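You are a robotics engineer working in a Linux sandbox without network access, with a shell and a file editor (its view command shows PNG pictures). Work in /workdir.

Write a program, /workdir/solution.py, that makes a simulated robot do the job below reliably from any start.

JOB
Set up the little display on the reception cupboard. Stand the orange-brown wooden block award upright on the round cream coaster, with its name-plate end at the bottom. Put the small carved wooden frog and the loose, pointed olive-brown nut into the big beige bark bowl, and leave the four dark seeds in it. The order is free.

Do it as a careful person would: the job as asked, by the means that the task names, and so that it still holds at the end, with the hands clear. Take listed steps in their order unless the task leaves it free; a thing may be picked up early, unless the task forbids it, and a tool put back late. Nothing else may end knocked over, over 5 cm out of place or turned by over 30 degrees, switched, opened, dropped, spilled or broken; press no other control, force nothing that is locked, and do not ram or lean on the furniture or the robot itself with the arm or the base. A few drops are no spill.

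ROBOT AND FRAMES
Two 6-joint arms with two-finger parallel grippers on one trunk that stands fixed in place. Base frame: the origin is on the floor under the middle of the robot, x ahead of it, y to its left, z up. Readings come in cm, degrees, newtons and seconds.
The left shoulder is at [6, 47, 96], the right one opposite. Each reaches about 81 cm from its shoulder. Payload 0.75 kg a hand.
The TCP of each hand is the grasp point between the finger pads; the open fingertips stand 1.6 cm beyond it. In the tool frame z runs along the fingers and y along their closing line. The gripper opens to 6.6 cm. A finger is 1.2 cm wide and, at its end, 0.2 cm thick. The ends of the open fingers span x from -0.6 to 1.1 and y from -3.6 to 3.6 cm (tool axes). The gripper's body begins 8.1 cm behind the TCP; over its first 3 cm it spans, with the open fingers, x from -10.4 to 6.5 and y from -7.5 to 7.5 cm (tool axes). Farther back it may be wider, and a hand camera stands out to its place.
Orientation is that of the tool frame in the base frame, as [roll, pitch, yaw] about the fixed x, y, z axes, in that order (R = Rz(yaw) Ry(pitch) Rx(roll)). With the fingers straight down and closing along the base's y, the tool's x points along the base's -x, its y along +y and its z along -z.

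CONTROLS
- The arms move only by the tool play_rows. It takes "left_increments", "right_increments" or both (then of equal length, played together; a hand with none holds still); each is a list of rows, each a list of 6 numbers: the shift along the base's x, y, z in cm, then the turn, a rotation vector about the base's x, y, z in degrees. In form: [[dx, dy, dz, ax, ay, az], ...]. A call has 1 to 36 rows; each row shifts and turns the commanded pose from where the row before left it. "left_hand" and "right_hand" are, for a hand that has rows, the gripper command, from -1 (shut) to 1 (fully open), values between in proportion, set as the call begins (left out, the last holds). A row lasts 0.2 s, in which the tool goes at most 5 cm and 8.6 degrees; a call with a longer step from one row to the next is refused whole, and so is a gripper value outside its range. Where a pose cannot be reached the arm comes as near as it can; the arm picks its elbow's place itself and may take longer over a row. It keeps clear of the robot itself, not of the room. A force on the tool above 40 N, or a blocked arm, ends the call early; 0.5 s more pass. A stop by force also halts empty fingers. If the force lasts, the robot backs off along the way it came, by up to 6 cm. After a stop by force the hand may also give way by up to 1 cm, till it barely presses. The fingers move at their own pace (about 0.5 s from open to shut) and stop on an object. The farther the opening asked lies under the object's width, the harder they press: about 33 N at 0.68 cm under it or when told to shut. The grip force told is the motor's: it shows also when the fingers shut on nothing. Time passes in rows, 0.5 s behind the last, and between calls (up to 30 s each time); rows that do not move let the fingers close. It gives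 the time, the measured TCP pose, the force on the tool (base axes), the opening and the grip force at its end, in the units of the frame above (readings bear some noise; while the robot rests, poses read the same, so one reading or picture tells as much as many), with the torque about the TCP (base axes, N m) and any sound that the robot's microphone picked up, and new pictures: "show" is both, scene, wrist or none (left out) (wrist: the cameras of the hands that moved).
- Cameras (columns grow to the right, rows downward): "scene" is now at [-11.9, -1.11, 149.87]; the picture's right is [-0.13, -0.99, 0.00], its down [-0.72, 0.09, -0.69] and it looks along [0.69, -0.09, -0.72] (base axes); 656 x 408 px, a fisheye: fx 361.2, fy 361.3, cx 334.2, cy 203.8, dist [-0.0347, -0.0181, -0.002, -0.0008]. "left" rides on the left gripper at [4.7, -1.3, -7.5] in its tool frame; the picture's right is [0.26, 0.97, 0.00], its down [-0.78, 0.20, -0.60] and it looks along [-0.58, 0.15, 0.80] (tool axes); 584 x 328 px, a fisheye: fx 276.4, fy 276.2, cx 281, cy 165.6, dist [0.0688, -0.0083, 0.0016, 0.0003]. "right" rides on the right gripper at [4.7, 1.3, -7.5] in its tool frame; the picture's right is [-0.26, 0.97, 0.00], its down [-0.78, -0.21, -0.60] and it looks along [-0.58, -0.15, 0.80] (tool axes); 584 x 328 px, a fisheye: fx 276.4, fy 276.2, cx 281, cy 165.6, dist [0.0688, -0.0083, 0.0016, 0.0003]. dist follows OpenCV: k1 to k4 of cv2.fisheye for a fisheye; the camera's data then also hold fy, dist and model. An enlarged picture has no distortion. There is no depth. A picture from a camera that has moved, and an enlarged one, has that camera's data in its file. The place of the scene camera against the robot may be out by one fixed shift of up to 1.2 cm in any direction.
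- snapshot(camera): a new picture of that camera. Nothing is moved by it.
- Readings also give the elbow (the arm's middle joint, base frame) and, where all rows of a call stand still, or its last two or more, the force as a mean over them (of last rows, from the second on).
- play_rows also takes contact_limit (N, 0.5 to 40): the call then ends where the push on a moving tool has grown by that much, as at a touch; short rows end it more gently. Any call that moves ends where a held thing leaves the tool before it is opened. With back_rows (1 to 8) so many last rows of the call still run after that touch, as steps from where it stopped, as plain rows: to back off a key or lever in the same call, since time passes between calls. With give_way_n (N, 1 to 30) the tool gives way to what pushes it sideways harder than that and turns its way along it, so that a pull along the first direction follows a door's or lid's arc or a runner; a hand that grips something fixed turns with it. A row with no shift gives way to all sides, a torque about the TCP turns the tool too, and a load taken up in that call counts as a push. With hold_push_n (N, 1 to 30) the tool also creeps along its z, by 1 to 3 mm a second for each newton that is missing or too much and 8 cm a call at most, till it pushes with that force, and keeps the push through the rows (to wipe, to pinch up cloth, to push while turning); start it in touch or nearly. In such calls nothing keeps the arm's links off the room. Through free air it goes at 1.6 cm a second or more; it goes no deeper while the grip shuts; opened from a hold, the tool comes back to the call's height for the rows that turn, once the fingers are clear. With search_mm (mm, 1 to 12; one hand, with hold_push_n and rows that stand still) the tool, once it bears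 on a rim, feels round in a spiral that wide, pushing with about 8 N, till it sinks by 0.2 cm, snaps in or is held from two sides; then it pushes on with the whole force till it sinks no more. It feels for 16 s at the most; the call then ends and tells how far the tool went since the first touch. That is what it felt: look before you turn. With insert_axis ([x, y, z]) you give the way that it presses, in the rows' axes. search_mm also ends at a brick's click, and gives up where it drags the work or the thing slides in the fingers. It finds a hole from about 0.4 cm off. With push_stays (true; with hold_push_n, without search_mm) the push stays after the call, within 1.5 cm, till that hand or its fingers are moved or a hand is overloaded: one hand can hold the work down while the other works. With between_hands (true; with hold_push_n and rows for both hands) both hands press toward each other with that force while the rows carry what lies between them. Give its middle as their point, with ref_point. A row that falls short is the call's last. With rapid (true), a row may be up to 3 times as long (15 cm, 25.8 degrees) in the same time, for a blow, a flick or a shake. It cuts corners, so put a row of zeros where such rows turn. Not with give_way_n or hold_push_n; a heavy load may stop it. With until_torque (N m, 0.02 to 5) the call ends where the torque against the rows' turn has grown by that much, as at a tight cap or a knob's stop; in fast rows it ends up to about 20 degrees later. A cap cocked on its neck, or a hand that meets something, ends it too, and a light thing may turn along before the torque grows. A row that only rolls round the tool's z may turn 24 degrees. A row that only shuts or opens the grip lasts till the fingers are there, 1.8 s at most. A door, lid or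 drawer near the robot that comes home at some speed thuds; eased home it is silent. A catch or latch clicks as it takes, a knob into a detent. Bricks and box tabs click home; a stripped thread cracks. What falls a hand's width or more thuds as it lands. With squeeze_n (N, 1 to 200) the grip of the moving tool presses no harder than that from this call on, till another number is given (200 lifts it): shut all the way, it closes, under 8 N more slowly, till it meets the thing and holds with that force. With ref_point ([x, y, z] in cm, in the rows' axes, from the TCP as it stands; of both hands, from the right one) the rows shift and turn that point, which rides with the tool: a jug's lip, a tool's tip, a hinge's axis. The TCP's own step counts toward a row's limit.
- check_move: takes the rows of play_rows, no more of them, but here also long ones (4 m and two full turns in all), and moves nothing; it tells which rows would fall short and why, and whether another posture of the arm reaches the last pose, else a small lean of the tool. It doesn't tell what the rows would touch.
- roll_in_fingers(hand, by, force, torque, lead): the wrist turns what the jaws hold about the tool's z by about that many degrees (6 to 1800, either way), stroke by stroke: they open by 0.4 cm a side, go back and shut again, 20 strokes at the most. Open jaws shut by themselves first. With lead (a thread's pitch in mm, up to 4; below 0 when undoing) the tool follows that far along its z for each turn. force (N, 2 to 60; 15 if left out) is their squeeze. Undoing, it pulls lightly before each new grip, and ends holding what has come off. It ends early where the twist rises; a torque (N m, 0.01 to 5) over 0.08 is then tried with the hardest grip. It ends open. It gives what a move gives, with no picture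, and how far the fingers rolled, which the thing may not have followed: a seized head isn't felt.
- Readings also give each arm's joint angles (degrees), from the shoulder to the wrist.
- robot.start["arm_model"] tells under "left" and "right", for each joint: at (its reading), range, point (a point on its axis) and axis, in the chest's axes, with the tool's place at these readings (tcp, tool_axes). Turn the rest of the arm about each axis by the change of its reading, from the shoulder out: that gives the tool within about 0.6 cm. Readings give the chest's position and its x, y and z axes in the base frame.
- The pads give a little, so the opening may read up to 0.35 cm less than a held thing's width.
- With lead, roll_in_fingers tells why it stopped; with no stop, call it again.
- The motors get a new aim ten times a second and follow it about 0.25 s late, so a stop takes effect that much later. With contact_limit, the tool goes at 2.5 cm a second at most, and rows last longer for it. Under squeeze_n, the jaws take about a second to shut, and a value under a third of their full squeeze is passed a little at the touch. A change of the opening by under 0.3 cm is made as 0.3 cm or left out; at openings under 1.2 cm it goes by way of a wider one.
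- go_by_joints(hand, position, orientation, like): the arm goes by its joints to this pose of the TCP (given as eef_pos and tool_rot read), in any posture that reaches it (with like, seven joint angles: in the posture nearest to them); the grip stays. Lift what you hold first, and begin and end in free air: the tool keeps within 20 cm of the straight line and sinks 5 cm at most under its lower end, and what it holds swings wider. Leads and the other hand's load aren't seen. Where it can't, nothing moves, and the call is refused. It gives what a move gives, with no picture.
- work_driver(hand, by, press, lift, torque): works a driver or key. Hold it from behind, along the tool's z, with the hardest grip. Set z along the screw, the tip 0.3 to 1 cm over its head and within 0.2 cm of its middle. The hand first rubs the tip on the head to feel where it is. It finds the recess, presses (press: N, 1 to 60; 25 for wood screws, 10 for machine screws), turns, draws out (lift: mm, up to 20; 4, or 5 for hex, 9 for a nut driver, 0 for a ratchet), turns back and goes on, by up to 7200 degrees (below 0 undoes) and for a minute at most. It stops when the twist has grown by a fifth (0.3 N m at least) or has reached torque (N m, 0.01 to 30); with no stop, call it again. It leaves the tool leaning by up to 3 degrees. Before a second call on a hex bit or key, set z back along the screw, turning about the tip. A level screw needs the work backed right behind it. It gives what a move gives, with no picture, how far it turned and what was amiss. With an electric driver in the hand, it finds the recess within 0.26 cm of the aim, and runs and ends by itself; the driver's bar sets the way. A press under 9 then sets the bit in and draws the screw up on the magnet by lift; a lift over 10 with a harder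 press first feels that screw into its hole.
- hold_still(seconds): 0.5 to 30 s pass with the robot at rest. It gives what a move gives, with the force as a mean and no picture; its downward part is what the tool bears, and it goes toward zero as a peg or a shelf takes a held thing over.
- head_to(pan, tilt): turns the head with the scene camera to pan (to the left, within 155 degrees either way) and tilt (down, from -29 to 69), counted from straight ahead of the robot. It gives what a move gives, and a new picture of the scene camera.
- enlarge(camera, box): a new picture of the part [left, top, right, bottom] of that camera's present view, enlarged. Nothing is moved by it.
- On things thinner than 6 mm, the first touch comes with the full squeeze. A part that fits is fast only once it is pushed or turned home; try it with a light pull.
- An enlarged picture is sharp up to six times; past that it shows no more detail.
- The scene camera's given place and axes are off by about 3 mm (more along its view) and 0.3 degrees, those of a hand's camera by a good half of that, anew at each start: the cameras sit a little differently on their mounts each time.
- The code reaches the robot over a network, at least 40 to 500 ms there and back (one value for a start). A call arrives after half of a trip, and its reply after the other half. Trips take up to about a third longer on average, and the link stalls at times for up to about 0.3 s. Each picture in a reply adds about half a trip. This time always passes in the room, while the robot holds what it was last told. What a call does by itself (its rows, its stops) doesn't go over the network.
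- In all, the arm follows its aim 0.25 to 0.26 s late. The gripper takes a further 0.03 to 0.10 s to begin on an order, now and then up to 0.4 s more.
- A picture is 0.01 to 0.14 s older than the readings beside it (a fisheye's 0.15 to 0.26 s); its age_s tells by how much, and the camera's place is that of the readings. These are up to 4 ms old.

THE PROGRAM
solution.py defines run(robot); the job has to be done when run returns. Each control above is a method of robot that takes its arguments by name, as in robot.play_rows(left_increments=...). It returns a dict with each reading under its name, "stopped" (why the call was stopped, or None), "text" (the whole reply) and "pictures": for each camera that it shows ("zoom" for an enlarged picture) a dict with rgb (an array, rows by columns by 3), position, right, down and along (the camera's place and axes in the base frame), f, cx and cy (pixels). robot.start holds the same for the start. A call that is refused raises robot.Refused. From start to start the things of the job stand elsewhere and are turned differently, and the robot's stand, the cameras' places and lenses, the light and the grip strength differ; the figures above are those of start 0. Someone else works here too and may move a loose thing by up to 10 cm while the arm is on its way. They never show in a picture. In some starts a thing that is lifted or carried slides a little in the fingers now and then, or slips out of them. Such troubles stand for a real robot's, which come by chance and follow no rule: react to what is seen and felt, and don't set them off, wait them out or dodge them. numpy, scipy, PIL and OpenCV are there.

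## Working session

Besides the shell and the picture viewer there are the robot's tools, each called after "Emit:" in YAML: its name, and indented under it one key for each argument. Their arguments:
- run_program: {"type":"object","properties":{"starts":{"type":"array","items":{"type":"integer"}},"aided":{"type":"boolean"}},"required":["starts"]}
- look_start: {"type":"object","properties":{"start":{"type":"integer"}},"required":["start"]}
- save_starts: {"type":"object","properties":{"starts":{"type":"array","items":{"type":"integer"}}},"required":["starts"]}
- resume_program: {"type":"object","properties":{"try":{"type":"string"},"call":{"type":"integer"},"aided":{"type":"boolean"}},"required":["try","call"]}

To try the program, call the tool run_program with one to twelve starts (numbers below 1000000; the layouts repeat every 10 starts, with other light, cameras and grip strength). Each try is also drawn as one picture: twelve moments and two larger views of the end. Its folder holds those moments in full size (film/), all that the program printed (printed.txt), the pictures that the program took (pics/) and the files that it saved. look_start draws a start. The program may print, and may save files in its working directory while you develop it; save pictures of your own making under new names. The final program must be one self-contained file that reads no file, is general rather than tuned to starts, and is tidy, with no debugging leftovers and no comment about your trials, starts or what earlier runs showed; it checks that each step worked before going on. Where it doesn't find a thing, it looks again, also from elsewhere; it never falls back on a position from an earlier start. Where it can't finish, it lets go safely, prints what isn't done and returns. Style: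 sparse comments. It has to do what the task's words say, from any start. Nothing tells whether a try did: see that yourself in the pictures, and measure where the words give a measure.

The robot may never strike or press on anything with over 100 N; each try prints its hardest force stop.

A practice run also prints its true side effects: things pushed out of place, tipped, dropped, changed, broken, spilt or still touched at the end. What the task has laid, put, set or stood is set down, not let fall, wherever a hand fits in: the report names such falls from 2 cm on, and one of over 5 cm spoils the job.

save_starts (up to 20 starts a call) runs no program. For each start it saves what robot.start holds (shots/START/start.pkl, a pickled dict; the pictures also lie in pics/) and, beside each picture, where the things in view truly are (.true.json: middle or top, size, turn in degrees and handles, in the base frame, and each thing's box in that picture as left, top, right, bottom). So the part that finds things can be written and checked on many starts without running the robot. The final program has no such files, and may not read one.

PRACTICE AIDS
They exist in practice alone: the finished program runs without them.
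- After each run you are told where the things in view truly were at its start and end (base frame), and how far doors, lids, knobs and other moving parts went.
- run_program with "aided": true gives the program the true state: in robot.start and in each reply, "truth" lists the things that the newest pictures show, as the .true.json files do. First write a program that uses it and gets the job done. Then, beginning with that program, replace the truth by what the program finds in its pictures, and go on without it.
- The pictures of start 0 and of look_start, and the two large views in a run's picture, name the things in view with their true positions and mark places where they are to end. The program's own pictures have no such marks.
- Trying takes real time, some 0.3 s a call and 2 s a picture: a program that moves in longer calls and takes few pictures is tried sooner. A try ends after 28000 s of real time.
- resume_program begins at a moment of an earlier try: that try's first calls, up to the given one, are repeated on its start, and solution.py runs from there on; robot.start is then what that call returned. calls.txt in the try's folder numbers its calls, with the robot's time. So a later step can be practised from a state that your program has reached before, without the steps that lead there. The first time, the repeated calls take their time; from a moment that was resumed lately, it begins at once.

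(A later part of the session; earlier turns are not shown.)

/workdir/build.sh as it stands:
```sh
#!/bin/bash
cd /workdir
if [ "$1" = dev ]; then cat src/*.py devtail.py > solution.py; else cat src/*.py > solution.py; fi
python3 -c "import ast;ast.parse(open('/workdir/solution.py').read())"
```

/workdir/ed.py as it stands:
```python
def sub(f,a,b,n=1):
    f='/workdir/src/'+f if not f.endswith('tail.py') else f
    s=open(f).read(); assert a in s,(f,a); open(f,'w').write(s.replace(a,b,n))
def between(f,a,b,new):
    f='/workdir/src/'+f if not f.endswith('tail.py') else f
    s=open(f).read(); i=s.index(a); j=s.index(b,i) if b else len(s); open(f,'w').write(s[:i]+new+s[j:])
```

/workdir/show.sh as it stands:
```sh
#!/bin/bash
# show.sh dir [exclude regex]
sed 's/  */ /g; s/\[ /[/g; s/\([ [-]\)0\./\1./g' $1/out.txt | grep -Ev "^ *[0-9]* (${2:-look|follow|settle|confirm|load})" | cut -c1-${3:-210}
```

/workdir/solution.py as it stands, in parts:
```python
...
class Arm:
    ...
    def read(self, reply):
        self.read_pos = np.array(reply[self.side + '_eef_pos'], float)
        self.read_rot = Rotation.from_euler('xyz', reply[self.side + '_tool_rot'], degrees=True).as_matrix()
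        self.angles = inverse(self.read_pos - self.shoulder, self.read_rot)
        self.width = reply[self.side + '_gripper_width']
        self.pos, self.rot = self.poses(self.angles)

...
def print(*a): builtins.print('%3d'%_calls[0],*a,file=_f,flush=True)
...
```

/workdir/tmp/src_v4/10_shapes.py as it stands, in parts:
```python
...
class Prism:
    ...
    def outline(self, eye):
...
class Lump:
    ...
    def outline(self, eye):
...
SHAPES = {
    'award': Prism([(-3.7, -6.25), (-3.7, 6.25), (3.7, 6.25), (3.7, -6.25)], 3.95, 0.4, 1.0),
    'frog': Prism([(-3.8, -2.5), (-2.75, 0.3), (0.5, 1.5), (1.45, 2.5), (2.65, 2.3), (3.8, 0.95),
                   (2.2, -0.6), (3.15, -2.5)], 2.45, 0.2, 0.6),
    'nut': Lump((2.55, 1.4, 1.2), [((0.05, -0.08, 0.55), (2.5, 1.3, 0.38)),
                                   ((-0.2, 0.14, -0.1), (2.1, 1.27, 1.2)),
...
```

View /workdir/tmp/m.png

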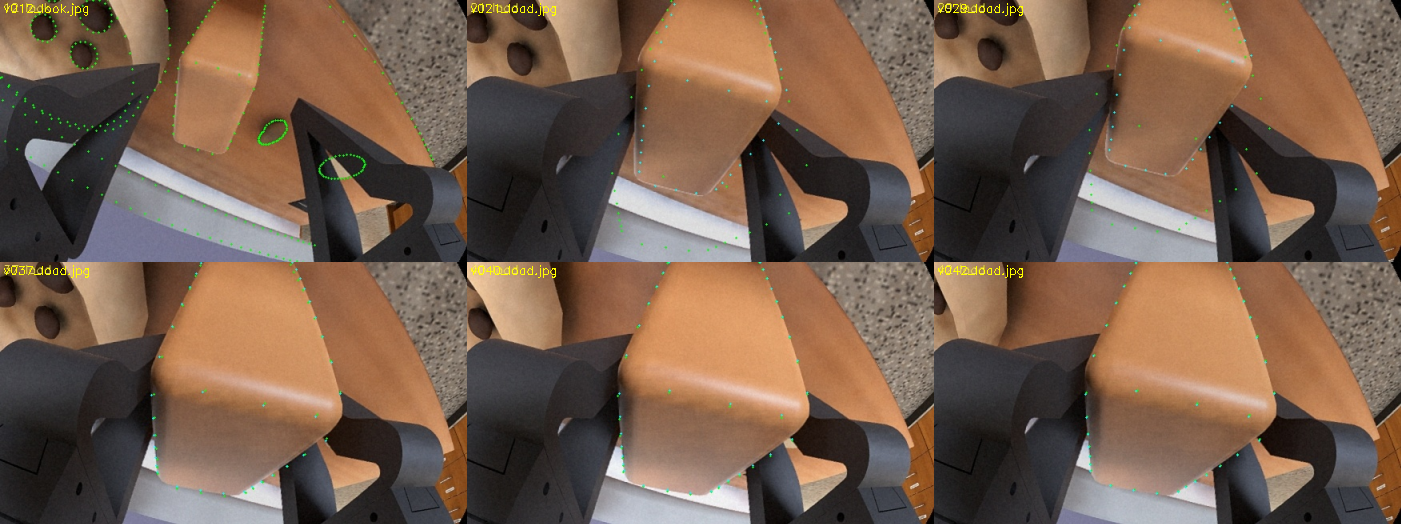

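```bash
cd /workdir && cat src/00_head.py src/10_shapes.py src/20_vision.py
```

```text
"""Sets up the display on the reception cupboard: award on the coaster, frog and nut in the bowl.

Things are found by fitting their outlines to the head camera's pictures. Near a thing, the hand
camera is fitted to that map, which gives the hand's true pose. Lengths are in cm, angles in degrees.
"""
import collections
import itertools

import cv2
import numpy as np
from scipy.spatial.transform import Rotation

TOP = 70.0
UP = np.array([0.0, 0.0, 1.0])
DOWN = np.diag([-1.0, 1.0, -1.0])


def turn(*vector):
    vector = vector[0] if len(vector) == 1 else vector
    return Rotation.from_rotvec(vector, degrees=True).as_matrix()


def rotvec(rot):
    return Rotation.from_matrix(rot).as_rotvec(degrees=True)


def norm(v):
    return np.linalg.norm(v, axis=-1)


def unit(v):
    return v / (norm(v)[..., None] + 1e-9)


def grid(*axes):
    return np.stack(np.meshgrid(*axes, indexing='ij'), -1).reshape(-1, len(axes)).astype(float)


def spreads(*values):
    return np.diag(np.square(values) + 1e-8)


def span(low, high, step):
    return np.arange(low, high + step / 2, step)


# ---------------------------------------------------------------- shapes
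# outline(eye) gives points, tangents and weights of the edges seen from the eye; distance(points)
# is the signed distance to the surface. Both are in the shape's own frame.

def box_distance(points, half):
    q = np.abs(points) - half
    return norm(np.maximum(q, 0)) + np.minimum(q.max(-1), 0)


def ring(radius, z, count, weight=1.0):
    a = np.arange(count) * 2 * np.pi / count
    c, s = np.cos(a), np.sin(a)
    return (np.stack([radius * c, radius * s, z + 0 * a], 1), np.stack([-s, c, 0 * a], 1),
            np.full(count, weight))


def joined(parts):
    return tuple(np.concatenate(column) for column in zip(*parts))


class Prism:
    """A bevelled board: a clockwise x-z profile, drawn out along y."""

    def __init__(self, profile, thickness, bevel, spacing):
        profile = np.array(profile, float)
        self.half = np.array([np.ptp(profile[:, 0]), thickness, np.ptp(profile[:, 1])]) / 2
        self.bevel = bevel
        corners = np.insert(profile, 1, 0, axis=1)
        normals = np.cross(unit(np.roll(corners, -1, 0) - corners), [0, 1, 0])
        before = np.roll(normals, 1, 0)
        corners = corners - bevel * (normals + before) / (1 + (normals * before).sum(1))[:, None]
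        side = np.array([0, 1.0, 0])
        depth = side * (thickness / 2 - bevel)
        edges = []
        for a, b, n, m in zip(corners, np.roll(corners, -1, 0), normals, before):
            edges += [(a + depth, b + depth, n, side), (a - depth, b - depth, n, -side)]
            if np.cross(m, n)[1] > 0:
                edges.append((a - depth, a + depth, n, m))
        rows = []
        for a, b, n, m in edges:
            count = max(1, round(norm(b - a) / spacing))
            rows += [(a + (b - a) * (i + 0.5) / count, unit(b - a), n, m) for i in range(count)]
        self.points, self.tangents, self.first, self.second = map(np.array, zip(*rows))
        self.core = np.vstack([0.6 * corners, [0, 0, 0]])
        faces = [self.core + s * side * thickness / 2 for s in (1, -1)]
        self.skin = np.vstack([self.points + bevel * unit(self.first + self.second), *faces])

    def outline(self, eye):
        look = unit(eye - self.points)
        one, two = (look * self.first).sum(1) > 0, (look * self.second).sum(1) > 0
        rim, seen = one != two, one | two
        mean = unit(self.first + self.second)
        across = unit(np.cross(self.tangents, look))
        across *= np.sign((across * mean).sum(1))[:, None]
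        points = self.points + self.bevel * np.where(rim[:, None], across, mean)
        return points[seen], self.tangents[seen], np.where(rim, 1.0, 0.45)[seen]

    def distance(self, points):
        return box_distance(points, self.half)


class Lump:
    """A union of ellipsoids, each given by its centre and half axes, longest along x."""

    def __init__(self, half, lobes, count):
        self.half, self.lobes, self.count = np.array(half), np.array(lobes, float), count
        self.core = np.vstack([c + s * 0.4 * np.diag(h) for c, h in self.lobes[:1] for s in (1, -1)])
        self.skin = np.vstack([ring(r, z, 12)[0] for r, z in ((1, 0.3), (0.5, 1), (0.5, -1))]) * self.half

    def outline(self, eye):
        parts = []
        for i, (centre, half) in enumerate(self.lobes):
            toward = (eye - centre) / half
            far = max(norm(toward), 1.1)
            u = unit(np.cross(toward, [0.31, 0.52, 0.01]))
            frame = np.stack([u, np.cross(unit(toward), u), unit(toward)]) * half
            points, tangents, weights = ring(np.sqrt(1 - far ** -2), 1 / far, self.count - i * self.count // 4)
            points, keep = points @ frame + centre, weights > 0
            for c, h in np.delete(self.lobes, i, 0):
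                keep &= norm(np.cross((points - c) / h, unit((eye - points) / h))) > 1
            parts.append((points[keep], unit(tangents @ frame)[keep], weights[keep]))
        return joined(parts)

    def distance(self, points):
        girth = self.half[1]
        return norm(np.maximum(np.abs(points) - [self.half[0] - girth, 0, 0], 0)) - girth


class Disc:
    half = np.array([4.0, 4.0, 0.25])
    core = ring(3.0, 0.25, 8)[0]

    def outline(self, eye):
        return ring(3.97, 0.2, 40)

    def distance(self, points):
        flat = np.stack([norm(points[..., :2]), points[..., 2]], -1)
        return box_distance(flat, self.half[1:])


class Bowl:
    half = np.array([13.1, 13.1, 3.9])
    core = ring(11.8, 3.7, 24)[0]
    wall = ((12.35, 3.85), (13.0, -0.7))
    floor = 1.2

    def outline(self, eye):
        parts = [ring(11.45, 3.9, 48, 0.7)]
        for radius, z in self.wall:
            points, tangents, weights = ring(radius, z, 48, 0.5)
            keep = weights > 0
            for other, height in self.wall:
                crossing = points + (eye - points) * (height - z) / (eye[2] - z)
                keep &= norm(crossing[:, :2]) > other - 0.01
            parts.append((points[keep], tangents[keep], weights[keep]))
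        return joined(parts)

    def distance(self, points):
        out, z = norm(points[..., :2]) - 12.2, points[..., 2]
        taper = (out > 0) * 0.15 * np.clip(z + 0.7, 0, 4.6)
        wall = box_distance(np.stack([out + taper, z], -1), np.array([0.25, 3.2])) - 0.75
        return np.minimum(wall, box_distance(np.stack([out + 1.0, z + 2.7], -1), np.array([1.0, 1.0])))


class Cupboard:
    """Origin on the top's front edge, x toward the screen that hangs over the top."""
    half = np.zeros(3)
    screen, sill = 27.3, 10.0
    lines = ((0, 0, 1.0), (screen, sill, 1.0), (screen, sill + 4.3, 0.7))

    def outline(self, eye):
        y = span(-36, 36, 2.0)
        return joined([(np.stack([x + 0 * y, y, z + 0 * y], 1), np.tile([0, 1.0, 0], (len(y), 1)),
                        weight + 0 * y) for x, z, weight in self.lines])

    def distance(self, points):
        gap = np.stack([self.screen - points[..., 0], self.sill - points[..., 2]], -1)
        return norm(np.maximum(gap, 0)) + np.minimum(gap.max(-1), 0)


SHAPES = {
    'award': Prism([(-3.7, -6.25), (-3.7, 6.25), (3.7, 6.25), (3.7, -6.25)], 3.95, 0.4, 1.0),
    'frog': Prism([(-3.8, -2.5), (-2.75, 0.3), (0.5, 1.5), (1.45, 2.5), (2.65, 2.3), (3.8, 0.95),
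                   (2.2, -0.6), (3.15, -2.5)], 2.45, 0.2, 0.6),
    'nut': Lump((2.55, 1.4, 1.2), [((0.05, -0.08, 0.55), (2.5, 1.3, 0.38)),
                                   ((-0.2, 0.14, -0.1), (2.1, 1.27, 1.2)),
                                   ((1.1, 0.5, -0.7), (0.85, 0.6, 0.7))], 44),
    'seed': Lump((1.9, 1.9, 1.3), [((0, 0, 0), (1.8, 1.8, 1.3))], 16),
    'coaster': Disc(),
    'bowl': Bowl(),
    'cupboard': Cupboard(),
}


class Thing:
    def __init__(self, kind, pos, rot=np.eye(3), score=0.0):
        self.kind, self.shape = kind, SHAPES[kind]
        self.pos, self.rot, self.score = np.array(pos, float), rot, score

    def at(self, pos, rot=None):
        return Thing(self.kind, pos, self.rot if rot is None else rot, self.score)

    def moved(self, rot, shift, pivot=0):
        return self.at(rot @ (self.pos - pivot) + pivot + shift, rot @ self.rot)

    def nudged(self, motion, pivot):
        return self.moved(turn(motion[3:]), motion[:3], pivot)

    def seen_from(self, pos, rot):
        return self.at((self.pos - pos) @ rot, rot.T @ self.rot)

    def local(self, points):
        return (points - self.pos) @ self.rot

    def outline(self, eye):
        points, tangents, weights = self.shape.outline(self.local(eye))
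        return points @ self.rot.T + self.pos, tangents @ self.rot.T, weights

    def distance(self, points):
        return self.shape.distance(self.local(points))

    @property
    def skin(self):
        return self.shape.skin @ self.rot.T + self.pos

    @property
    def yaw(self):
        return np.degrees(np.arctan2(self.rot[1, 0], self.rot[0, 0]))


# ---------------------------------------------------------------- pictures

class View:
    """One picture with its camera; `blind` marks the pixels that the robot itself covers."""
    BINS = 12

    def __init__(self, picture):
        self.pos = np.array(picture['position'], float)
        axes = np.stack([picture[k] for k in ('right', 'down', 'along')], 1)
        self.rot = Rotation.from_matrix(axes).as_matrix()
        self.focal = np.array([picture['f'], picture.get('fy', picture['f'])])
        self.centre = np.array([picture['cx'], picture['cy']])
        self.dist = picture.get('dist')
        self.rgb = picture['rgb']
        self.size = np.array(self.rgb.shape[1::-1])
        self.blind = np.zeros(self.rgb.shape[:2], bool)
        self.log = np.log(cv2.GaussianBlur(self.rgb.astype(np.float32), (0, 0), 1.0) + 12)
        self.responses = {}

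    def carry(self, pos, rot, new_pos, new_rot):
        change = new_rot @ rot.T
        self.pos, self.rot = new_pos + change @ (self.pos - pos), change @ self.rot

    def project(self, points):
        c = (points - self.pos) @ self.rot
        if self.dist is None:
            return c[..., :2] / np.maximum(c[..., 2:], 1e-3) * self.focal + self.centre
        r = np.hypot(c[..., 0], c[..., 1]) + 1e-9
        angle = np.minimum(np.arctan2(r, c[..., 2]), 1.6)
        bent = angle * np.polyval([*self.dist[::-1], 1], angle * angle)
        return c[..., :2] * (bent / r)[..., None] * self.focal + self.centre

    def pixels(self, uv):
        """Rows, columns, and whether the picture shows the room there."""
        u, v = np.rint(uv[..., 0]).astype(np.int32), np.rint(uv[..., 1]).astype(np.int32)
        column, row = np.clip(u, 2, self.size[0] - 3), np.clip(v, 2, self.size[1] - 3)
        return row, column, (u == column) & (v == row) & ~self.blind[row, column]

    def normals(self, points, tangents):
        along = unit(self.project(points + 0.05 * tangents) - self.project(points))
        return np.stack([-along[..., 1], along[..., 0]], -1)

    def scale(self, point):
        return self.focal[0] / norm(point - self.pos)

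    def edge_maps(self, image, blur, least):
        sharp = cv2.GaussianBlur(image, (0, 0), blur) - 0.8 * cv2.GaussianBlur(image, (0, 0), 5 * blur)
        gx, gy = (np.atleast_3d(cv2.Sobel(sharp, -1, *d, scale=1 / 8)) for d in ((1, 0), (0, 1)))
        xx, yy, xy = (cv2.GaussianBlur(g.sum(2), (0, 0), 1.2) for g in (gx * gx, gy * gy, gx * gy))
        power = np.hypot(xx - yy, 2 * xy)
        strength = np.where(self.blind, 0, power / (power + max(9 * np.median(power), least)))
        doubled = np.arctan2(2 * xy, xx - yy)
        return np.array([strength * np.maximum(np.cos(doubled - 2 * np.pi * i / self.BINS), 0) ** 3
                         for i in range(self.BINS)], np.float32)

    def response(self, slack):
        """Per edge direction: how much of a sharp edge lies within `slack` pixels, from 0 to 1."""
        slack = int(np.clip(round(slack), 1, 9))
        if 0 not in self.responses:
            self.responses[0] = np.maximum(self.edge_maps(self.log, 0.8, 6e-5),
                                           self.edge_maps(self.log[..., 0] - self.log[..., 1], 2.0, 3e-6))
        if slack not in self.responses:
            disc = cv2.getStructuringElement(cv2.MORPH_ELLIPSE, (2 * slack + 1,) * 2)
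            self.responses[slack] = np.stack([cv2.blur(cv2.dilate(r, disc), (slack | 1,) * 2)
                                              for r in self.responses[0]])
        return self.responses[slack]

    def support(self, points, normals, weights, slack):
        """Mean edge response under each set of points, and the share of them that is in sight."""
        row, column, seen = self.pixels(self.project(points))
        bins = np.rint(np.arctan2(normals[..., 1], normals[..., 0]) / np.pi * self.BINS).astype(int)
        weight = seen * weights
        total = (self.response(slack)[bins % self.BINS, row, column] * weight).sum(-1)
        return total / (weight.sum(-1) + 1e-6), weight.sum(-1) / (weights.sum() + 1e-6)

    def nearest_edges(self, uv, normals, reach):
        """Offset along each normal to the likeliest edge, and how clear that edge is."""
        steps = np.arange(-reach - 1, reach + 2)
        sideways = np.stack([normals[:, 1], -normals[:, 0]], 1)
        profile = 0
        for shift in (-2, 0, 2):
            at = ((uv + shift * sideways)[:, None] + steps[:, None] * normals[:, None]).astype(np.float32)
            profile = profile + cv2.remap(self.log, at[..., 0], at[..., 1], cv2.INTER_LINEAR,
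                                          borderMode=cv2.BORDER_REPLICATE) / 3
        slope = norm(np.gradient(profile, axis=1))
        mid = slope[:, 1:-1]
        clear = mid ** 2 / (mid ** 2 + 0.025 ** 2) * self.pixels(at[:, 1:-1])[2]
        clear *= (mid >= slope[:, :-2]) & (mid >= slope[:, 2:])
        best = np.argmax(clear * np.exp(-(steps[1:-1] / reach) ** 2), 1)
        i = np.arange(len(uv))
        a, b, c = slope[i, best], slope[i, best + 1], slope[i, best + 2]
        return steps[best + 1] + np.clip((a - c) / (2 * (a - 2 * b + c) - 1e-9), -0.5, 0.5), clear[i, best]


def hidden(points, eye, things):
    """Which points have one of the things between them and the eye."""
    rays = points[:, None] + unit(eye - points)[:, None] * span(0.9, 22, 0.7)[:, None]
    blocked = np.zeros(len(points), bool)
    near = span(0.9, 22, 0.7) < norm(eye - points)[:, None]
    for thing in things:
        blocked |= ((thing.distance(rays) < 0) & near).any(1)
    return blocked


def edges_of(view, things, others=()):
    """The outlines of the things, without what the view cannot show of them."""
    parts = []
    for thing in things:
        points, tangents, weights = thing.outline(view.pos)
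        rest = [t for t in (*things, *others) if t is not thing and t.kind not in ('cupboard', 'coaster')]
        keep = ~hidden(points, view.pos, rest)
        parts.append((points[keep], tangents[keep], weights[keep]))
    return joined(parts)


def align(view, things, pivot, doubt, reaches, others=(), motion=np.zeros(6)):
    """Fits one rigid motion of the things (shift, turn about the pivot) to the picture's edges.

    `doubt` is the covariance expected of the motion; returns the motion and the edges' information matrix.
    """
    prior, known = np.linalg.inv(doubt), np.zeros((6, 6))
    for reach in reaches:
        points, tangents, weights = edges_of(view, [t.nudged(motion, pivot) for t in things], others)
        uv = view.project(points)
        seen = view.pixels(uv)[2]
        if seen.sum() < 8:
            break
        points, uv, weights = points[seen], uv[seen], weights[seen]
        normals = view.normals(points, tangents[seen])
        offsets, clear = view.nearest_edges(uv, normals, reach)
        pull = np.stack([((view.project(points + 0.01 * e) - uv) * normals).sum(1) * 100 for e in np.eye(3)], 1)
        jacobian = np.hstack([pull, np.radians(np.cross(points - pivot - motion[:3], pull))])
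        step = np.zeros(6)
        for width in (0.8 * reach, 0.5 * reach, 0.35 * reach):
            w = 0.1 * weights * clear / (1 + ((offsets - jacobian @ step) / max(width, 1)) ** 2) ** 2
            known = jacobian.T @ (w[:, None] * jacobian)
            step = np.linalg.solve(known + prior, jacobian.T @ (w * offsets) - prior @ motion)
        motion = np.r_[motion[:3] + step[:3], rotvec(turn(step[3:]) @ turn(motion[3:]))]
    return motion, known


def backing(view, things, others=(), slack=2):
    points, tangents, weights = edges_of(view, things, others)
    return view.support(points, view.normals(points, tangents), weights, slack)[0]


Fit = collections.namedtuple('Fit', 'score motion known')
DRAWS = np.random.default_rng(0).normal(size=(6, 1500, 6)) * np.linspace(0.5, 1.7, 6)[:, None, None]


def register(view, things, pivot, doubt, slack=2):
    """Searches among the likely motions for the one that lays the things onto the picture."""
    points, tangents, weights = edges_of(view, things)
    seen = np.flatnonzero(view.pixels(view.project(points))[2])
    if len(seen) < 12:
        return Fit(0.0, np.zeros(6), np.zeros((6, 6)))
    seen = seen[::1 + len(seen) // 130]
    normals = view.normals(points[seen], tangents[seen])
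    root, fits = np.linalg.cholesky(doubt), []
    reaches = [round(slack * k) for k in (5, 4, 3, 2.5, 2, 1.5, 1.5)]
    for draws in DRAWS:
        motions = draws @ root.T
        moved = (points[seen] - pivot) @ turn(motions[:, 3:]).swapaxes(1, 2) + pivot + motions[:, None, :3]
        score, share = view.support(moved, normals, weights[seen], 2.5 * slack)
        best = np.argmax(score * np.minimum(share / 0.75, 1) - 0.004 * norm(draws) ** 2)
        motion, known = align(view, things, pivot, doubt, reaches, motion=motions[best])
        score = backing(view, [t.nudged(motion, pivot) for t in things], slack=slack)
        fits.append(Fit(score - 0.005 * norm(np.linalg.solve(root, motion)) ** 2, motion, known))
    return max(fits, key=lambda fit: fit.score)


def refined(view, thing, doubt, reaches, others=()):
    return thing.nudged(align(view, [thing], thing.pos, doubt, reaches, others)[0], thing.pos)


def finger_points(width):
    """Corners of the two fingers, in the tool frame."""
    section = ((1.6, 0.6, 0, 0.2), (-3.5, 2.1, 0.3, 2.5), (-5.2, 2.9, 0.5, 2.8), (-7.0, 2.2, 0.7, 2.8))
    return np.array([[[(sx * x, side * (width / 2 + y), z) for sx, y in
                       ((-1, inner), (1, inner), (1, outer), (-1, outer))]
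                      for z, x, inner, outer in section] for side in (-1, 1)])


def silhouette(view, *hulls):
    mask = np.zeros(view.blind.shape, np.uint8)
    for points in hulls:
        cv2.fillConvexPoly(mask, cv2.convexHull(view.project(points).astype(np.int32)), 1)
    return mask


def finger_mask(view, pos, rot, width):
    return silhouette(view, *(np.vstack([near + (far - near) * share for share in shares]) @ rot.T + pos
                              for finger in finger_points(width) for near, far in itertools.pairwise(finger)
                              for shares in itertools.pairwise(np.linspace(0, 1, 4))))


def widened(mask, by):
    return cv2.dilate(mask, np.ones((2 * by + 1,) * 2, np.uint8)) > 0


def covered_length(view, line):
    """How much of a line on a grey finger is hidden by something orange."""
    row, column, _ = view.pixels(view.project(line))
    return (view.rgb[row, column] @ [1.0, 0, -1] > 32).sum() * norm(line[1] - line[0])
```

```bash
cd /workdir && cat src/30_find.py; ./build.sh; awk 'length>120' solution.py | wc -l; python3 - <<'E'
import ast,re
src=open('/workdir/solution.py').read()
t=ast.parse(src)
names=[]
for n in ast.walk(t):
    if isinstance(n,(ast.FunctionDef,ast.ClassDef)): names.append(n.name)
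for n in t.body:
    if isinstance(n,ast.Assign):
        for x in ast.walk(n.targets[0]):
            if isinstance(x,ast.Name): names.append(x.id)
    if isinstance(n,(ast.Import,ast.ImportFrom)):
        names+= [a.asname or a.name for a in n.names]
print('unused top', [n for n in names if len(re.findall(r'\b'+n+r'\b',src))<2])
for f in ast.walk(t):
    if isinstance(f,ast.FunctionDef):
        st={x.id for x in ast.walk(f) if isinstance(x,ast.Name) and isinstance(x.ctx,ast.Store)}|{a.arg for a in f.args.args}
        ld={x.id for x in ast.walk(f) if isinstance(x,ast.Name) and isinstance(x.ctx,ast.Load)}
        u=st-ld-{'_','self'}
        if u: print(f.name,u)
at={x.attr for x in ast.walk(t) if isinstance(x,ast.Attribute) and isinstance(x.ctx,ast.Store)}-{x.attr for x in ast.walk(t) if isinstance(x,ast.Attribute) and isinstance(x.ctx,ast.Load)}
print('attrs',at)
E
```

```text
# ---------------------------------------------------------------- finding things

# Red over green, green over blue and brightness (logarithms, against the cupboard's top), with spreads.
COLOURS = {
    'award': ((0.0, 0.02, 0.0), (0.14, 0.15, 1.0)),
    'frog': ((0.0, 0.02, 0.0), (0.13, 0.14, 0.8)),
    'nut': ((-0.165, -0.08, -0.25), (0.07, 0.11, 0.4)),
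    'seed': ((-0.15, -0.28, -0.75), (0.14, 0.14, 0.45)),
    'coaster': ((-0.28, -0.16, 0.42), (0.09, 0.10, 0.4)),
    'bowl': ((-0.23, -0.16, 0.35), (0.11, 0.13, 0.6)),
}
FALLEN = {
    'award': [turn(90, 0, 0), turn(0, 90, 0)],
    'frog': [turn(90, 0, 0), turn(-90, 0, 0), turn(0, -152.4, 0), turn(0, 100.7, 0)],
    'nut': [turn(180, 0, 0)],
}
YAWS = {'award': span(0, 172, 7.5), 'frog': span(0, 350, 10), 'nut': span(0, 340, 20)}
GOOD = {'award': 0.55, 'frog': 0.52, 'nut': 0.4, 'seed': 0.45, 'coaster': 0.5, 'bowl': 0.4}
FLAT = spreads(1, 1, 0, 0, 0, 12)


def top_points(cupboard, step, near=1.0, far=36.0):
    """A grid on the cupboard's top, by depth from its front edge."""
    return grid(span(near, far, step), span(-48, 48, step), [0]) @ cupboard.rot.T + cupboard.pos


def take_colours(view, world):
    """Sets the picture's colours against those of the bare top."""
    log = view.log
    colours = np.stack([log[..., 0] - log[..., 1], log[..., 1] - log[..., 2], log.mean(2)], -1)
    points = top_points(world['cupboard'], 1.5, 2, 27)
    points = points[~hidden(points, view.pos, [t for k, t in world.items() if k != 'cupboard'])]
    row, column, seen = view.pixels(view.project(points))
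    samples = colours[row, column][seen]
    wood = samples[(samples[:, 0] > 0.28) & (samples[:, 1] > 0.2)]
    if len(wood) < 25:
        wood = colours[(colours[..., 0] > 0.33) & (colours[..., 1] > 0.25)]
    view.colours = colours - (np.median(wood, 0) if len(wood) else [0.41, 0.37, np.median(log)])


def find_clutter(views, cupboard):
    """Points of the top that lie under something that is not brown."""
    points, covered = top_points(cupboard, 1.5, 2, 26), False
    for view in views:
        row, column, seen = view.pixels(view.project(points))
        covered = covered | seen & (view.colours[row, column, 0] < -0.3)
    return points[covered]


def colour_match(view, kind, points):
    row, column, seen = view.pixels(view.project(points))
    mean, spread = COLOURS[kind]
    leeway = 1.0 if view.dist is None else 1.5  # sheen shifts the colours in a hand camera's close view
    match = 1 / (1 + (norm((view.colours[row, column] - mean) / spread) / leeway) ** 6)
    return (match * seen).sum(-1) / (seen.sum(-1) + 1e-6)


def rate(view, thing, others):
    """How well the picture bears the thing out (0 to 1), and the share of its outline in sight."""
    points, tangents, weights = edges_of(view, [thing], others)
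    if len(points) < 4:
        return 0.0, 0.0
    score, share = view.support(points, view.normals(points, tangents), weights,
                                0.15 * view.scale(thing.pos))
    share *= weights.sum() / thing.outline(view.pos)[2].sum()
    core = thing.shape.core @ thing.rot.T + thing.pos
    core = core[~hidden(core, view.pos, [t for t in others if t.kind != 'coaster'])]
    return score * np.sqrt(colour_match(view, thing.kind, core)), share


def reaches_for(view, thing, first=0.6):
    """Search widths in pixels that narrow down from `first` cm."""
    return [max(3, round(first * view.scale(thing.pos) * k)) for k in (1, 0.8, 0.6, 0.45, 0.3, 0.3)]


def rest_height(kind, rot):
    shape = SHAPES[kind]
    if kind == 'frog':
        return shape.bevel - (shape.points @ rot[2]).min()
    return np.abs(rot[2]) @ shape.half


def find(view, kind, places, rots, others, step=0.6):
    """The best fit of a thing resting at one of the places in one of the orientations, or None."""
    shape = SHAPES[kind]
    lifted = places + UP * shape.half.min()
    keep = view.pixels(view.project(lifted))[2]
    for other in others:
        if other.kind not in ('cupboard', 'coaster') and kind not in ('bowl', 'coaster'):
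            keep &= other.distance(lifted) > 0.5 * shape.half[1]
    places = places[keep]
    if kind in ('nut', 'seed'):
        places = places[colour_match(view, kind, (places + UP * 1.5)[:, None]) > 0.3]
    if kind in ('nut', 'seed', 'frog'):
        places = places[~hidden(places + UP * 2, view.pos, [t for t in others if t.kind != 'coaster'])]
    tiles = np.floor(places[:, :2] / min(16, norm(places - view.pos).min(initial=99) / 3)) @ [1000, 1]
    guesses = []
    for tile in np.unique(tiles):
        here = places[tiles == tile]
        middle = here.mean(0)
        slack = 0.7 * step * view.scale(middle)
        for rot in rots:
            thing = Thing(kind, middle + UP * rest_height(kind, rot), rot)
            points, tangents, weights = (a[::1 + (kind in ('award', 'frog'))] for a in thing.outline(view.pos))
            offsets = (here - middle)[:, None]
            score, share = view.support(points + offsets, view.normals(points, tangents), weights, slack)
            score *= np.minimum(share / 0.7, 1)
            best = np.argsort(-score)[:12]
            score = score[best] * np.sqrt(colour_match(view, kind, shape.core @ rot.T + thing.pos + offsets[best]))
            guesses.append(Thing(kind, thing.pos + offsets[best[np.argmax(score)], 0], rot, score.max()))
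    fits = []
    for guess in sorted(guesses, key=lambda t: -t.score)[:8]:
        fit = refined(view, guess, FLAT, reaches_for(view, guess), others)
        score, share = rate(view, fit, others)
        fit.score = score * min(share / 0.6, 1)
        fits.append(fit)
    return max(fits, key=lambda t: t.score, default=None)


def find_cupboard(views):
    poses = grid(span(20, 55, 0.4), span(-24, 24, 0.75))
    guesses = [Thing('cupboard', (x, 0, TOP), turn(0, 0, yaw)) for x, yaw in poses]
    local, tangents, weights = SHAPES['cupboard'].outline(None)
    points = local @ np.array([t.rot.T for t in guesses]) + np.array([t.pos for t in guesses])[:, None]
    score = sum(v.support(points, v.normals(points, np.array([t.rot[:, 1] for t in guesses])[:, None]),
                          weights, 2)[0] for v in views) / len(views)
    best = guesses[np.argmax(score)]
    fits = [refined(v, best, spreads(1, 0, 0, 0, 0, 2), (4, 3, 3)) for v in views]
    return Thing('cupboard', np.mean([t.pos for t in fits], 0), turn(0, 0, np.mean([t.yaw for t in fits])),
                 score.max())


def rotations(kind, rests):
    return [turn(0, 0, yaw) @ rest for rest in rests for yaw in YAWS.get(kind, [0])]


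def bowl_floor(bowl, step):
    offsets = grid(span(-11, 11, step), span(-11, 11, step), [Bowl.floor - Bowl.half[2]])
    return bowl.pos + offsets[norm(offsets[:, :2]) < 10.6]


def best_of(views, kind, places, rots, others, step=0.6):
    fits = [find(v, kind, places, rots, others, step) for v in views]
    return max((t for t in fits if t and t.score > GOOD[kind]), key=lambda t: t.score, default=None)


def find_on_top(views, kind, world, touched=False):
    others = [t for k, t in world.items() if k != kind]
    places = top_points(world['cupboard'], 0.6)
    if 'bowl' in world and kind != 'bowl':
        places = places[norm((places - world['bowl'].pos)[:, :2]) > 12]
    fit = best_of(views, kind, places, rotations(kind, [np.eye(3)]), others)
    if kind in FALLEN and (touched or fit is None or fit.score < GOOD[kind] + 0.12):
        fallen = best_of(views, kind, places, rotations(kind, FALLEN[kind]), others)
        if fallen and (fit is None or fallen.score > fit.score + 0.03):
            fit = fallen
    return fit


def find_seeds(views, world):
    """Adds to the map those of the four seeds that it lacks."""
    for i in range(sum(t.kind == 'seed' for t in world.values()), 4):
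        seed = best_of(views, 'seed', bowl_floor(world['bowl'], 0.6), [np.eye(3)], [*world.values()])
        if seed is None:
            break
        world[f'seed {i}'] = seed


0
unused top []
find_cupboard {'tangents'}
outline {'eye'}
outline {'eye'}
attrs set()
```

```bash
cd /workdir && python3 - <<'E'
from ed import *
sub('30_find.py',"    local, tangents, weights = SHAPES['cupboard'].outline(None)","    local, _, weights = SHAPES['cupboard'].outline(None)")
E
rm -rf tmp/src_v5; cp -r src tmp/src_v5; ./build.sh dev
```

```text
(no output)
```

Emit:
run_program:
  starts: [80,81,82,83,84,85,86,87]

```text
start 80: the program ran to its end; ended at 402 s after 225 calls; force stops 0; side effects: none; picture: runs/024_start80/film.png
truly, at the start (base frame, cm): gum block award middle [49.7, 2.5, 76.2], turned -140.0 degrees; coaster middle [49.2, 26.3, 70.2], turned -100.0 degrees; wooden frog middle [43.9, -26.0, 72.5], turned 128.0 degrees; paperbark bowl middle [57.2, -13.8, 73.9], turned -135.0 degrees; bunya nut middle [57.2, 19.0, 71.2], turned -95.0 degrees; black bean seed middle [54.0, -10.6, 72.5], turned 75.0 degrees; black bean seed middle [54.0, -17.0, 72.5], turned -135.0 degrees
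truly, at the end (base frame, cm): gum block award middle [48.9, 26.2, 76.7], turned -142.0 degrees; coaster middle [49.2, 26.2, 70.2], turned -100.0 degrees; wooden frog middle [57.3, -20.7, 73.7], turned 142.0 degrees; paperbark bowl middle [57.3, -13.9, 73.9], turned -135.0 degrees; bunya nut middle [57.6, -6.8, 72.4], turned 140.0 degrees
truly, parts that move: map cupboard door turns from 0 (shut) to 100 (open) degrees: 0 at the start, 0 to 0 on the way, 0 at the end; leaflet cupboard door turns from 0 (shut) to 100 (open) degrees: 0 at the start, 0 to 0 on the way, 0 at the end; screen standby key slides from 0 (shut) to 3 (open) mm: -0 at the start, -0 to -0 on the way, -0 at the end; screen next key slides from 0 (shut) to 3 (open) mm: -0 at the start, -0 to -0 on the way, -0 at the end

start 81: the program ran to its end; ended at 281 s after 167 calls; force stops 0; side effects: none; picture: runs/024_start81/film.png
truly, at the start (base frame, cm): gum block award middle [42.1, -0.8, 76.2], turned -147.0 degrees; coaster middle [38.5, 20.4, 70.2], turned -169.0 degrees; wooden frog middle [44.4, -34.9, 72.5], turned -135.0 degrees; paperbark bowl middle [53.6, -17.3, 73.9], turned -135.0 degrees; bunya nut middle [44.0, 29.6, 71.2], turned 107.0 degrees; black bean seed middle [50.5, -14.1, 72.5], turned 75.0 degrees; black bean seed middle [50.5, -20.5, 72.5], turned -135.0 degrees; black bean seed middle [56.8, -14.2, 72.5], turned 5.0 degrees; black bean seed middle [56.8, -20.5, 72.5], turned -65.0 degrees
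truly, at the end (base frame, cm): gum block award middle [38.8, 20.4, 76.7], turned -148.0 degrees; coaster middle [38.6, 20.3, 70.2], turned -169.0 degrees; wooden frog middle [53.5, -23.7, 73.7], turned -87.0 degrees; paperbark bowl middle [53.6, -17.3, 73.9], turned -135.0 degrees; bunya nut middle [52.5, -9.8, 72.4], turned 172.0 degrees
truly, parts that move: map cupboard door turns from 0 (shut) to 100 (open) degrees: 0 at the start, 0 to 0 on the way, 0 at the end; leaflet cupboard door turns from 0 (shut) to 100 (open) degrees: 0 at the start, 0 to 0 on the way, 0 at the end; screen standby key slides from 0 (shut) to 3 (open) mm: -0 at the start, -0 to -0 on the way, -0 at the end; screen next key slides from 0 (shut) to 3 (open) mm: -0 at the start, -0 to -0 on the way, -0 at the end

start 82: the program ran to its end; ended at 658 s after 282 calls; force stops 0; side effects: none; picture: runs/024_start82/film.png
truly, at the start (base frame, cm): gum block award middle [42.9, 4.0, 76.2], turned 2.0 degrees; coaster middle [44.1, 26.7, 70.2], turned -21.0 degrees; wooden frog middle [44.4, -34.9, 72.5], turned -135.0 degrees; paperbark bowl middle [53.6, -17.3, 73.9], turned -135.0 degrees; bunya nut middle [55.7, 22.4, 71.2], turned 50.0 degrees; black bean seed middle [50.5, -14.1, 72.5], turned 75.0 degrees; black bean seed middle [50.4, -20.5, 72.5], turned -135.0 degrees
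truly, at the end (base frame, cm): gum block award middle [43.9, 26.6, 76.7], turned 2.0 degrees; coaster middle [44.5, 27.1, 70.2], turned -21.0 degrees; wooden frog middle [53.6, -23.6, 73.7], turned -99.0 degrees; paperbark bowl middle [53.7, -17.4, 73.9], turned -135.0 degrees; bunya nut middle [53.6, -10.2, 72.4], turned 132.0 degrees
truly, parts that move: map cupboard door turns from 0 (shut) to 100 (open) degrees: 0 at the start, 0 to 0 on the way, 0 at the end; leaflet cupboard door turns from 0 (shut) to 100 (open) degrees: 0 at the start, 0 to 0 on the way, 0 at the end; screen standby key slides from 0 (shut) to 3 (open) mm: -0 at the start, -0 to -0 on the way, -0 at the end; screen next key slides from 0 (shut) to 3 (open) mm: -0 at the start, -0 to -0 on the way, -0 at the end

start 83: the program ran to its end; ended at 333 s after 179 calls; force stops 0; side effects: none; picture: runs/024_start83/film.png
truly, at the start (base frame, cm): gum block award middle [42.5, -2.2, 76.2], turned 29.0 degrees; coaster middle [45.9, 26.7, 70.2], turned -127.0 degrees; wooden frog middle [41.7, -31.3, 72.5], turned -94.0 degrees; paperbark bowl middle [53.6, -17.3, 73.9], turned -135.0 degrees; bunya nut middle [48.9, 11.3, 71.2], turned -77.0 degrees; black bean seed middle [50.5, -14.1, 72.5], turned 75.0 degrees; black bean seed middle [50.5, -20.5, 72.5], turned -135.0 degrees; black bean seed middle [56.8, -14.2, 72.5], turned 5.0 degrees; black bean seed middle [56.8, -20.5, 72.5], turned -65.0 degrees
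truly, at the end (base frame, cm): gum block award middle [45.6, 26.5, 76.7], turned 27.0 degrees; coaster middle [45.9, 26.6, 70.2], turned -127.0 degrees; wooden frog middle [53.6, -10.6, 73.7], turned -143.0 degrees; paperbark bowl middle [53.6, -17.3, 73.9], turned -135.0 degrees; bunya nut middle [46.5, -16.7, 72.4], turned -92.0 degrees
truly, parts that move: map cupboard door turns from 0 (shut) to 100 (open) degrees: 0 at the start, 0 to 0 on the way, 0 at the end; leaflet cupboard door turns from 0 (shut) to 100 (open) degrees: 0 at the start, 0 to 0 on the way, 0 at the end; screen standby key slides from 0 (shut) to 3 (open) mm: -0 at the start, -0 to -0 on the way, -0 at the end; screen next key slides from 0 (shut) to 3 (open) mm: -0 at the start, -0 to -0 on the way, -0 at the end

start 84: the program ran to its end; ended at 322 s after 172 calls; force stops 0; side effects: none; picture: runs/024_start84/film.png
truly, at the start (base frame, cm): gum block award middle [43.1, -0.8, 76.2], turned 93.0 degrees; coaster middle [43.2, 23.1, 70.2], turned -65.0 degrees; wooden frog middle [44.4, -34.9, 72.5], turned -135.0 degrees; paperbark bowl middle [53.6, -17.3, 73.9], turned -135.0 degrees; bunya nut middle [49.9, 14.2, 71.2], turned -57.0 degrees; black bean seed middle [50.5, -14.1, 72.5], turned 75.0 degrees; black bean seed middle [50.5, -20.5, 72.5], turned -135.0 degrees; black bean seed middle [56.8, -14.2, 72.5], turned 5.0 degrees; black bean seed middle [56.8, -20.5, 72.5], turned -65.0 degrees
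truly, at the end (base frame, cm): gum block award middle [43.3, 22.8, 76.7], turned 93.0 degrees; coaster middle [43.2, 23.1, 70.2], turned -65.0 degrees; wooden frog middle [53.6, -10.7, 73.7], turned -143.0 degrees; paperbark bowl middle [53.5, -17.3, 73.9], turned -135.0 degrees; bunya nut middle [55.1, -23.9, 72.4], turned -176.0 degrees
truly, parts that move: map cupboard door turns from 0 (shut) to 100 (open) degrees: 0 at the start, 0 to 0 on the way, 0 at the end; leaflet cupboard door turns from 0 (shut) to 100 (open) degrees: 0 at the start, 0 to 0 on the way, 0 at the end; screen standby key slides from 0 (shut) to 3 (open) mm: -0 at the start, -0 to -0 on the way, -0 at the end; screen next key slides from 0 (shut) to 3 (open) mm: -0 at the start, -0 to -0 on the way, -0 at the end

start 85: the program ran to its end; ended at 277 s after 167 calls; force stops 0; side effects: none; picture: runs/024_start85/film.png
truly, at the start (base frame, cm): gum block award middle [46.3, 3.2, 76.2], turned 117.0 degrees; coaster middle [47.5, 23.5, 70.2], turned -159.0 degrees; wooden frog middle [44.0, -30.1, 72.5], turned -44.0 degrees; paperbark bowl middle [57.2, -20.9, 73.9], turned -135.0 degrees; bunya nut middle [53.6, 6.8, 71.2], turned -100.0 degrees; black bean seed middle [54.0, -17.7, 72.5], turned 75.0 degrees; black bean seed middle [54.0, -24.0, 72.5], turned -135.0 degrees; black bean seed middle [60.4, -17.7, 72.5], turned 5.0 degrees; black bean seed middle [60.4, -24.1, 72.5], turned -65.0 degrees
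truly, at the end (base frame, cm): gum block award middle [47.0, 24.0, 76.7], turned 118.0 degrees; coaster middle [47.5, 23.5, 70.2], turned -158.0 degrees; wooden frog middle [57.9, -27.8, 73.7], turned -35.0 degrees; paperbark bowl middle [57.1, -20.9, 73.9], turned -135.0 degrees; bunya nut middle [56.8, -13.9, 72.4], turned -180.0 degrees
truly, parts that move: map cupboard door turns from 0 (shut) to 100 (open) degrees: 0 at the start, 0 to 0 on the way, 0 at the end; leaflet cupboard door turns from 0 (shut) to 100 (open) degrees: 0 at the start, 0 to 0 on the way, 0 at the end; screen standby key slides from 0 (shut) to 3 (open) mm: -0 at the start, -0 to -0 on the way, -0 at the end; screen next key slides from 0 (shut) to 3 (open) mm: -0 at the start, -0 to -0 on the way, -0 at the end

start 86: the program ran to its end; ended at 384 s after 229 calls; force stops 0; side effects: none; picture: runs/024_start86/film.png
truly, at the start (base frame, cm): gum block award middle [37.8, 2.3, 76.2], turned 52.0 degrees; coaster middle [40.0, 21.2, 70.2], turned -132.0 degrees; wooden frog middle [44.4, -34.9, 72.5], turned -135.0 degrees; paperbark bowl middle [53.6, -17.3, 73.9], turned -135.0 degrees; bunya nut middle [51.5, 9.2, 71.2], turned 21.0 degrees; black bean seed middle [50.5, -20.5, 72.5], turned -135.0 degrees; black bean seed middle [50.5, -14.1, 72.5], turned 75.0 degrees; black bean seed middle [56.8, -20.5, 72.5], turned -65.0 degrees; black bean seed middle [56.8, -14.2, 72.5], turned 5.0 degrees; screen standby key middle [66.6, -44.4, 81.8], slid to -0.0 (shut 0.0, open 0.3)
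truly, at the end (base frame, cm): gum block award middle [40.1, 20.9, 76.7], turned 52.0 degrees; coaster middle [40.1, 21.1, 70.2], turned -132.0 degrees; wooden frog middle [47.2, -17.2, 73.7], turned 177.0 degrees; paperbark bowl middle [53.7, -17.3, 73.9], turned -135.0 degrees; bunya nut middle [53.2, -23.8, 72.4], turned 5.0 degrees
truly, parts that move: screen standby key slides from 0 (shut) to 3 (open) mm: -0 at the start, -0 to -0 on the way, -0 at the end; map cupboard door turns from 0 (shut) to 100 (open) degrees: 0 at the start, 0 to 0 on the way, 0 at the end; leaflet cupboard door turns from 0 (shut) to 100 (open) degrees: 0 at the start, 0 to 0 on the way, 0 at the end; screen next key slides from 0 (shut) to 3 (open) mm: -0 at the start, -0 to -0 on the way, -0 at the end

start 87: the program ran to its end; ended at 528 s after 246 calls; force stops 0; side effects: none; picture: runs/024_start87/film.png
truly, at the start (base frame, cm): gum block award middle [44.2, 6.2, 76.2], turned 65.0 degrees; coaster middle [39.5, 13.9, 70.2], turned -52.0 degrees; wooden frog middle [41.6, -33.3, 72.5], turned 36.0 degrees; paperbark bowl middle [53.6, -17.3, 73.9], turned -135.0 degrees; bunya nut middle [55.6, 7.0, 71.2], turned 11.0 degrees; black bean seed middle [50.5, -14.1, 72.5], turned 75.0 degrees; black bean seed middle [50.5, -20.5, 72.5], turned -135.0 degrees; black bean seed middle [56.8, -14.2, 72.5], turned 5.0 degrees; black bean seed middle [56.8, -20.5, 72.5], turned -65.0 degrees
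truly, at the end (base frame, cm): gum block award middle [39.6, 14.3, 76.7], turned 65.0 degrees; coaster middle [39.6, 13.8, 70.2], turned -52.0 degrees; wooden frog middle [49.0, -16.4, 73.8], turned -13.0 degrees; paperbark bowl middle [53.9, -17.0, 73.9], turned -135.0 degrees; bunya nut middle [54.8, -23.9, 72.4], turned 6.0 degrees
truly, parts that move: leaflet cupboard door turns from 0 (shut) to 100 (open) degrees: 0 at the start, 0 to 0 on the way, 0 at the end; screen standby key slides from 0 (shut) to 3 (open) mm: -0 at the start, -0 to -0 on the way, -0 at the end; screen next key slides from 0 (shut) to 3 (open) mm: -0 at the start, -0 to -0 on the way, -0 at the end
```

```bash
cd /workdir && for s in 82 87; do echo == $s; ./show.sh runs/024_start$s 'look|follow|settle|confirm|load|shut|lower' 230; done; echo; for s in 80 81 83 84 85 86; do echo == $s; ./show.sh runs/024_start$s 'look|follow|settle|confirm|load|shut|lower|SURVEY|PLAN' 150; done
```

```text
== 82
 5 SURVEY t=9 cupboard [34.8 . 70. ] y7 s0.78 | bowl [53.5 -18.2 73.9] y-0 s0.77 | award [42.8 3.2 76.2] y2 s0.72 | coaster [43.9 25.9 70.2] y0 s0.97 | frog [44.6 -36. 72.5] y-135 s0.68 | nut [55.7 21.7 71.2] y-54 s0.82 seeds 4 []
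 5 PLAN left nut left c4.5 g3.2 lean24 tilt-5 o6.3 [46.5 38.6 71.2]
 50 SURVEY t=107 seeds 4 [('b', .75), ('a', .74), ('a', .64), ('c', .97), ('f', .65), ('n', .69)]
 50 PLAN left award coaster c0.1 g0.1 lean-8 tilt0 o6.6 [43.9 25.9 76.7]
 74 SLID award d [. . 1.9] [.2 .4 .2] w 3.96 at [44.4 21.9 77.1] sc0.87
 81 RESEAT done [44. 22.1 81.1] -> [43.8 22.4 80.3] load [-.4 -.1 2.3] held [44.5 22.3 78.1] None None
100 SURVEY t=185 seeds 4 [('b', .75), ('a', .71), ('c', .58), ('f', .64), ('n', .69)]
100 PLAN left nut right c1.2 g0.0 lean-8 tilt0 o5.4 [40.5 2.7 71.2]
112 the left hand finds no clear way
112 the left hand finds no clear way
133 SURVEY t=297 seeds 4 [('b', .75), ('a', .69), ('c', .48), ('f', .68), ('n', .74)]
133 PLAN left nut right c1.4 g0.0 lean0 tilt0 o5.4 [40.5 2.7 71.2]
145 the left hand finds no clear way
145 the left hand finds no clear way
163 SURVEY t=392 seeds 4 [('b', .76), ('a', .69), ('c', .36), ('f', .65), ('n', .71)]
163 PLAN left nut right c1.4 g0.0 lean0 tilt0 o5.4 [40.5 2.7 71.2]
206 SURVEY t=507 seeds 4 [('b', .76), ('a', .72), ('c', .38), ('f', .68), ('n', .87)]
206 PLAN right frog bowl c1.2 g0.0 lean0 tilt0 o5.1 [53.5 -24.7 73.7]
245 SURVEY t=588 seeds 4 [('b', .77), ('a', .7), ('c', .62), ('n', .85)]
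245 PLAN right nut bowl c1.2 g0.8 lean-32 tilt-0 o5.4 [52.5 -10.7 72.4]
282 SURVEY t=657 seeds 4 [('b', .77), ('a', .67), ('c', .58)]
282 END clock 657 cpu 220
== 87
 5 SURVEY t=9 cupboard [33.5 -. 70. ] y6 s0.94 | bowl [52.6 -17.5 73.9] y-0 s0.89 | award [43.1 5.8 76.3] y68 s0.83 | coaster [38.5 13.6 70.2] y0 s0.98 | frog [40.5 -33.5 72.5] y34 s0.62 | nut [54.6 6.6 71.2] y-99 s0.77 seeds 4 []
 5 PLAN left award coaster c0.2 g0.0 lean0 tilt0 o6.6 [38.5 13.6 76.7]
 42 SURVEY t=75 seeds 4 [('b', .89), ('a', .85), ('c', .39), ('f', .61), ('n', .91), ('n', .67)]
 42 PLAN left nut right c5.0 g4.5 lean-24 tilt5 o6.6 [40.1 -4.8 71.2]
 78 SURVEY t=144 seeds 4 [('b', .89), ('a', .85), ('c', .38), ('f', .61), ('n', .91), ('n', .91)]
 78 PLAN right nut bowl c0.1 g0.0 lean0 tilt0 o5.4 [45.6 -17.5 72.4]
117 WEAK nut [53.5 -24.5 72.4] y94 s0.73 ('nut', .0) moved [. . .]
120 SURVEY t=226 seeds 4 [('b', .89), ('a', .85), ('c', .34), ('f', .62)]
120 PLAN right frog bowl c2.0 g0.0 lean8 tilt0 o5.1 [46.1 -17.5 73.7]
132 SLID frog d [-.8 -.1 2.5] [.6 -1.2 -.3] w 2.31 at [41.3 -33.1 72.6] sc0.54
154 SURVEY t=298 seeds 4 [('b', .89), ('a', .85), ('c', .34), ('f', .67)]
154 PLAN right frog bowl c1.9 g0.0 lean8 tilt0 o5.1 [46.1 -17.5 73.7]
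167 STOP 341.1 stopped in row 8 (right hand): the held thing left the tool; the commanded pose is now the
167 the frog slipped out of the fingers
172 SURVEY t=349 frog [45.1 -35.5 71.2] y20 s0.74 tilt90 seeds 4 [('b', .89), ('a', .84), ('c', .4)]
172 PLAN right frog right c0.8 g0.7 lean-8 tilt-0 o6.6 [43.3 -34.7 71.2]
203 SURVEY t=415 frog [41.8 -31.8 71.5] y81 s0.70 tilt152 seeds 4 [('b', .9), ('a', .85), ('c', .33), ('f', .22)]
203 PLAN right frog bowl c2.4 g0.0 lean-8 tilt0 o5.1 [46.1 -17.5 72.7]
208 WEAK frog [41.6 -32.3 71.5] y63 s0.45 tilt152 ('frog', .45) moved [.5 1.8 -. ]
208 the frog has moved
211 SURVEY t=451 frog [41.3 -31.7 71.5] y66 s0.68 tilt152 seeds 4 [('b', .89), ('a', .84), ('c', .4), ('f', .68)]
211 PLAN right frog bowl c2.4 g0.0 lean0 tilt0 o5.1 [46.1 -17.5 72.7]
214 WEAK frog [41.2 -32.2 71.5] y-115 s0.44 tilt152 ('frog', .44) moved [-.1 -.5 . ]
246 SURVEY t=528 seeds 4 [('b', .9), ('a', .85), ('c', .39)]
246 END clock 528 cpu 158

== 80
225 END clock 402 cpu 86
== 81
167 END clock 281 cpu 67
== 83
179 END clock 332 cpu 72
== 84
138 SLID frog d [-.1 . .5] [-. 3.7 -. ] w 2.32 at [44.3 -34.4 74.9] sc0.29
172 END clock 322 cpu 76
== 85
167 END clock 277 cpu 59
== 86
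124 WEAK nut [53.4 -24.1 72.4] y92 s0.71 ('nut', .08) moved [. . .]
139 SLID frog d [.1 -.1 1.7] [.5 .6 -.4] w 2.3 at [45.3 -34.7 73.6] sc0.57
142 SLID frog d [-. -.1 1.8] [.5 -.2 -.1] w 2.3 at [45.3 -34.8 72.5] sc0.71
172 SLID frog d [.2 -. 2.4] [.5 2.1 -.3] w 2.3 at [45.4 -34.7 72.9] sc0.65
229 END clock 383 cpu 96
```

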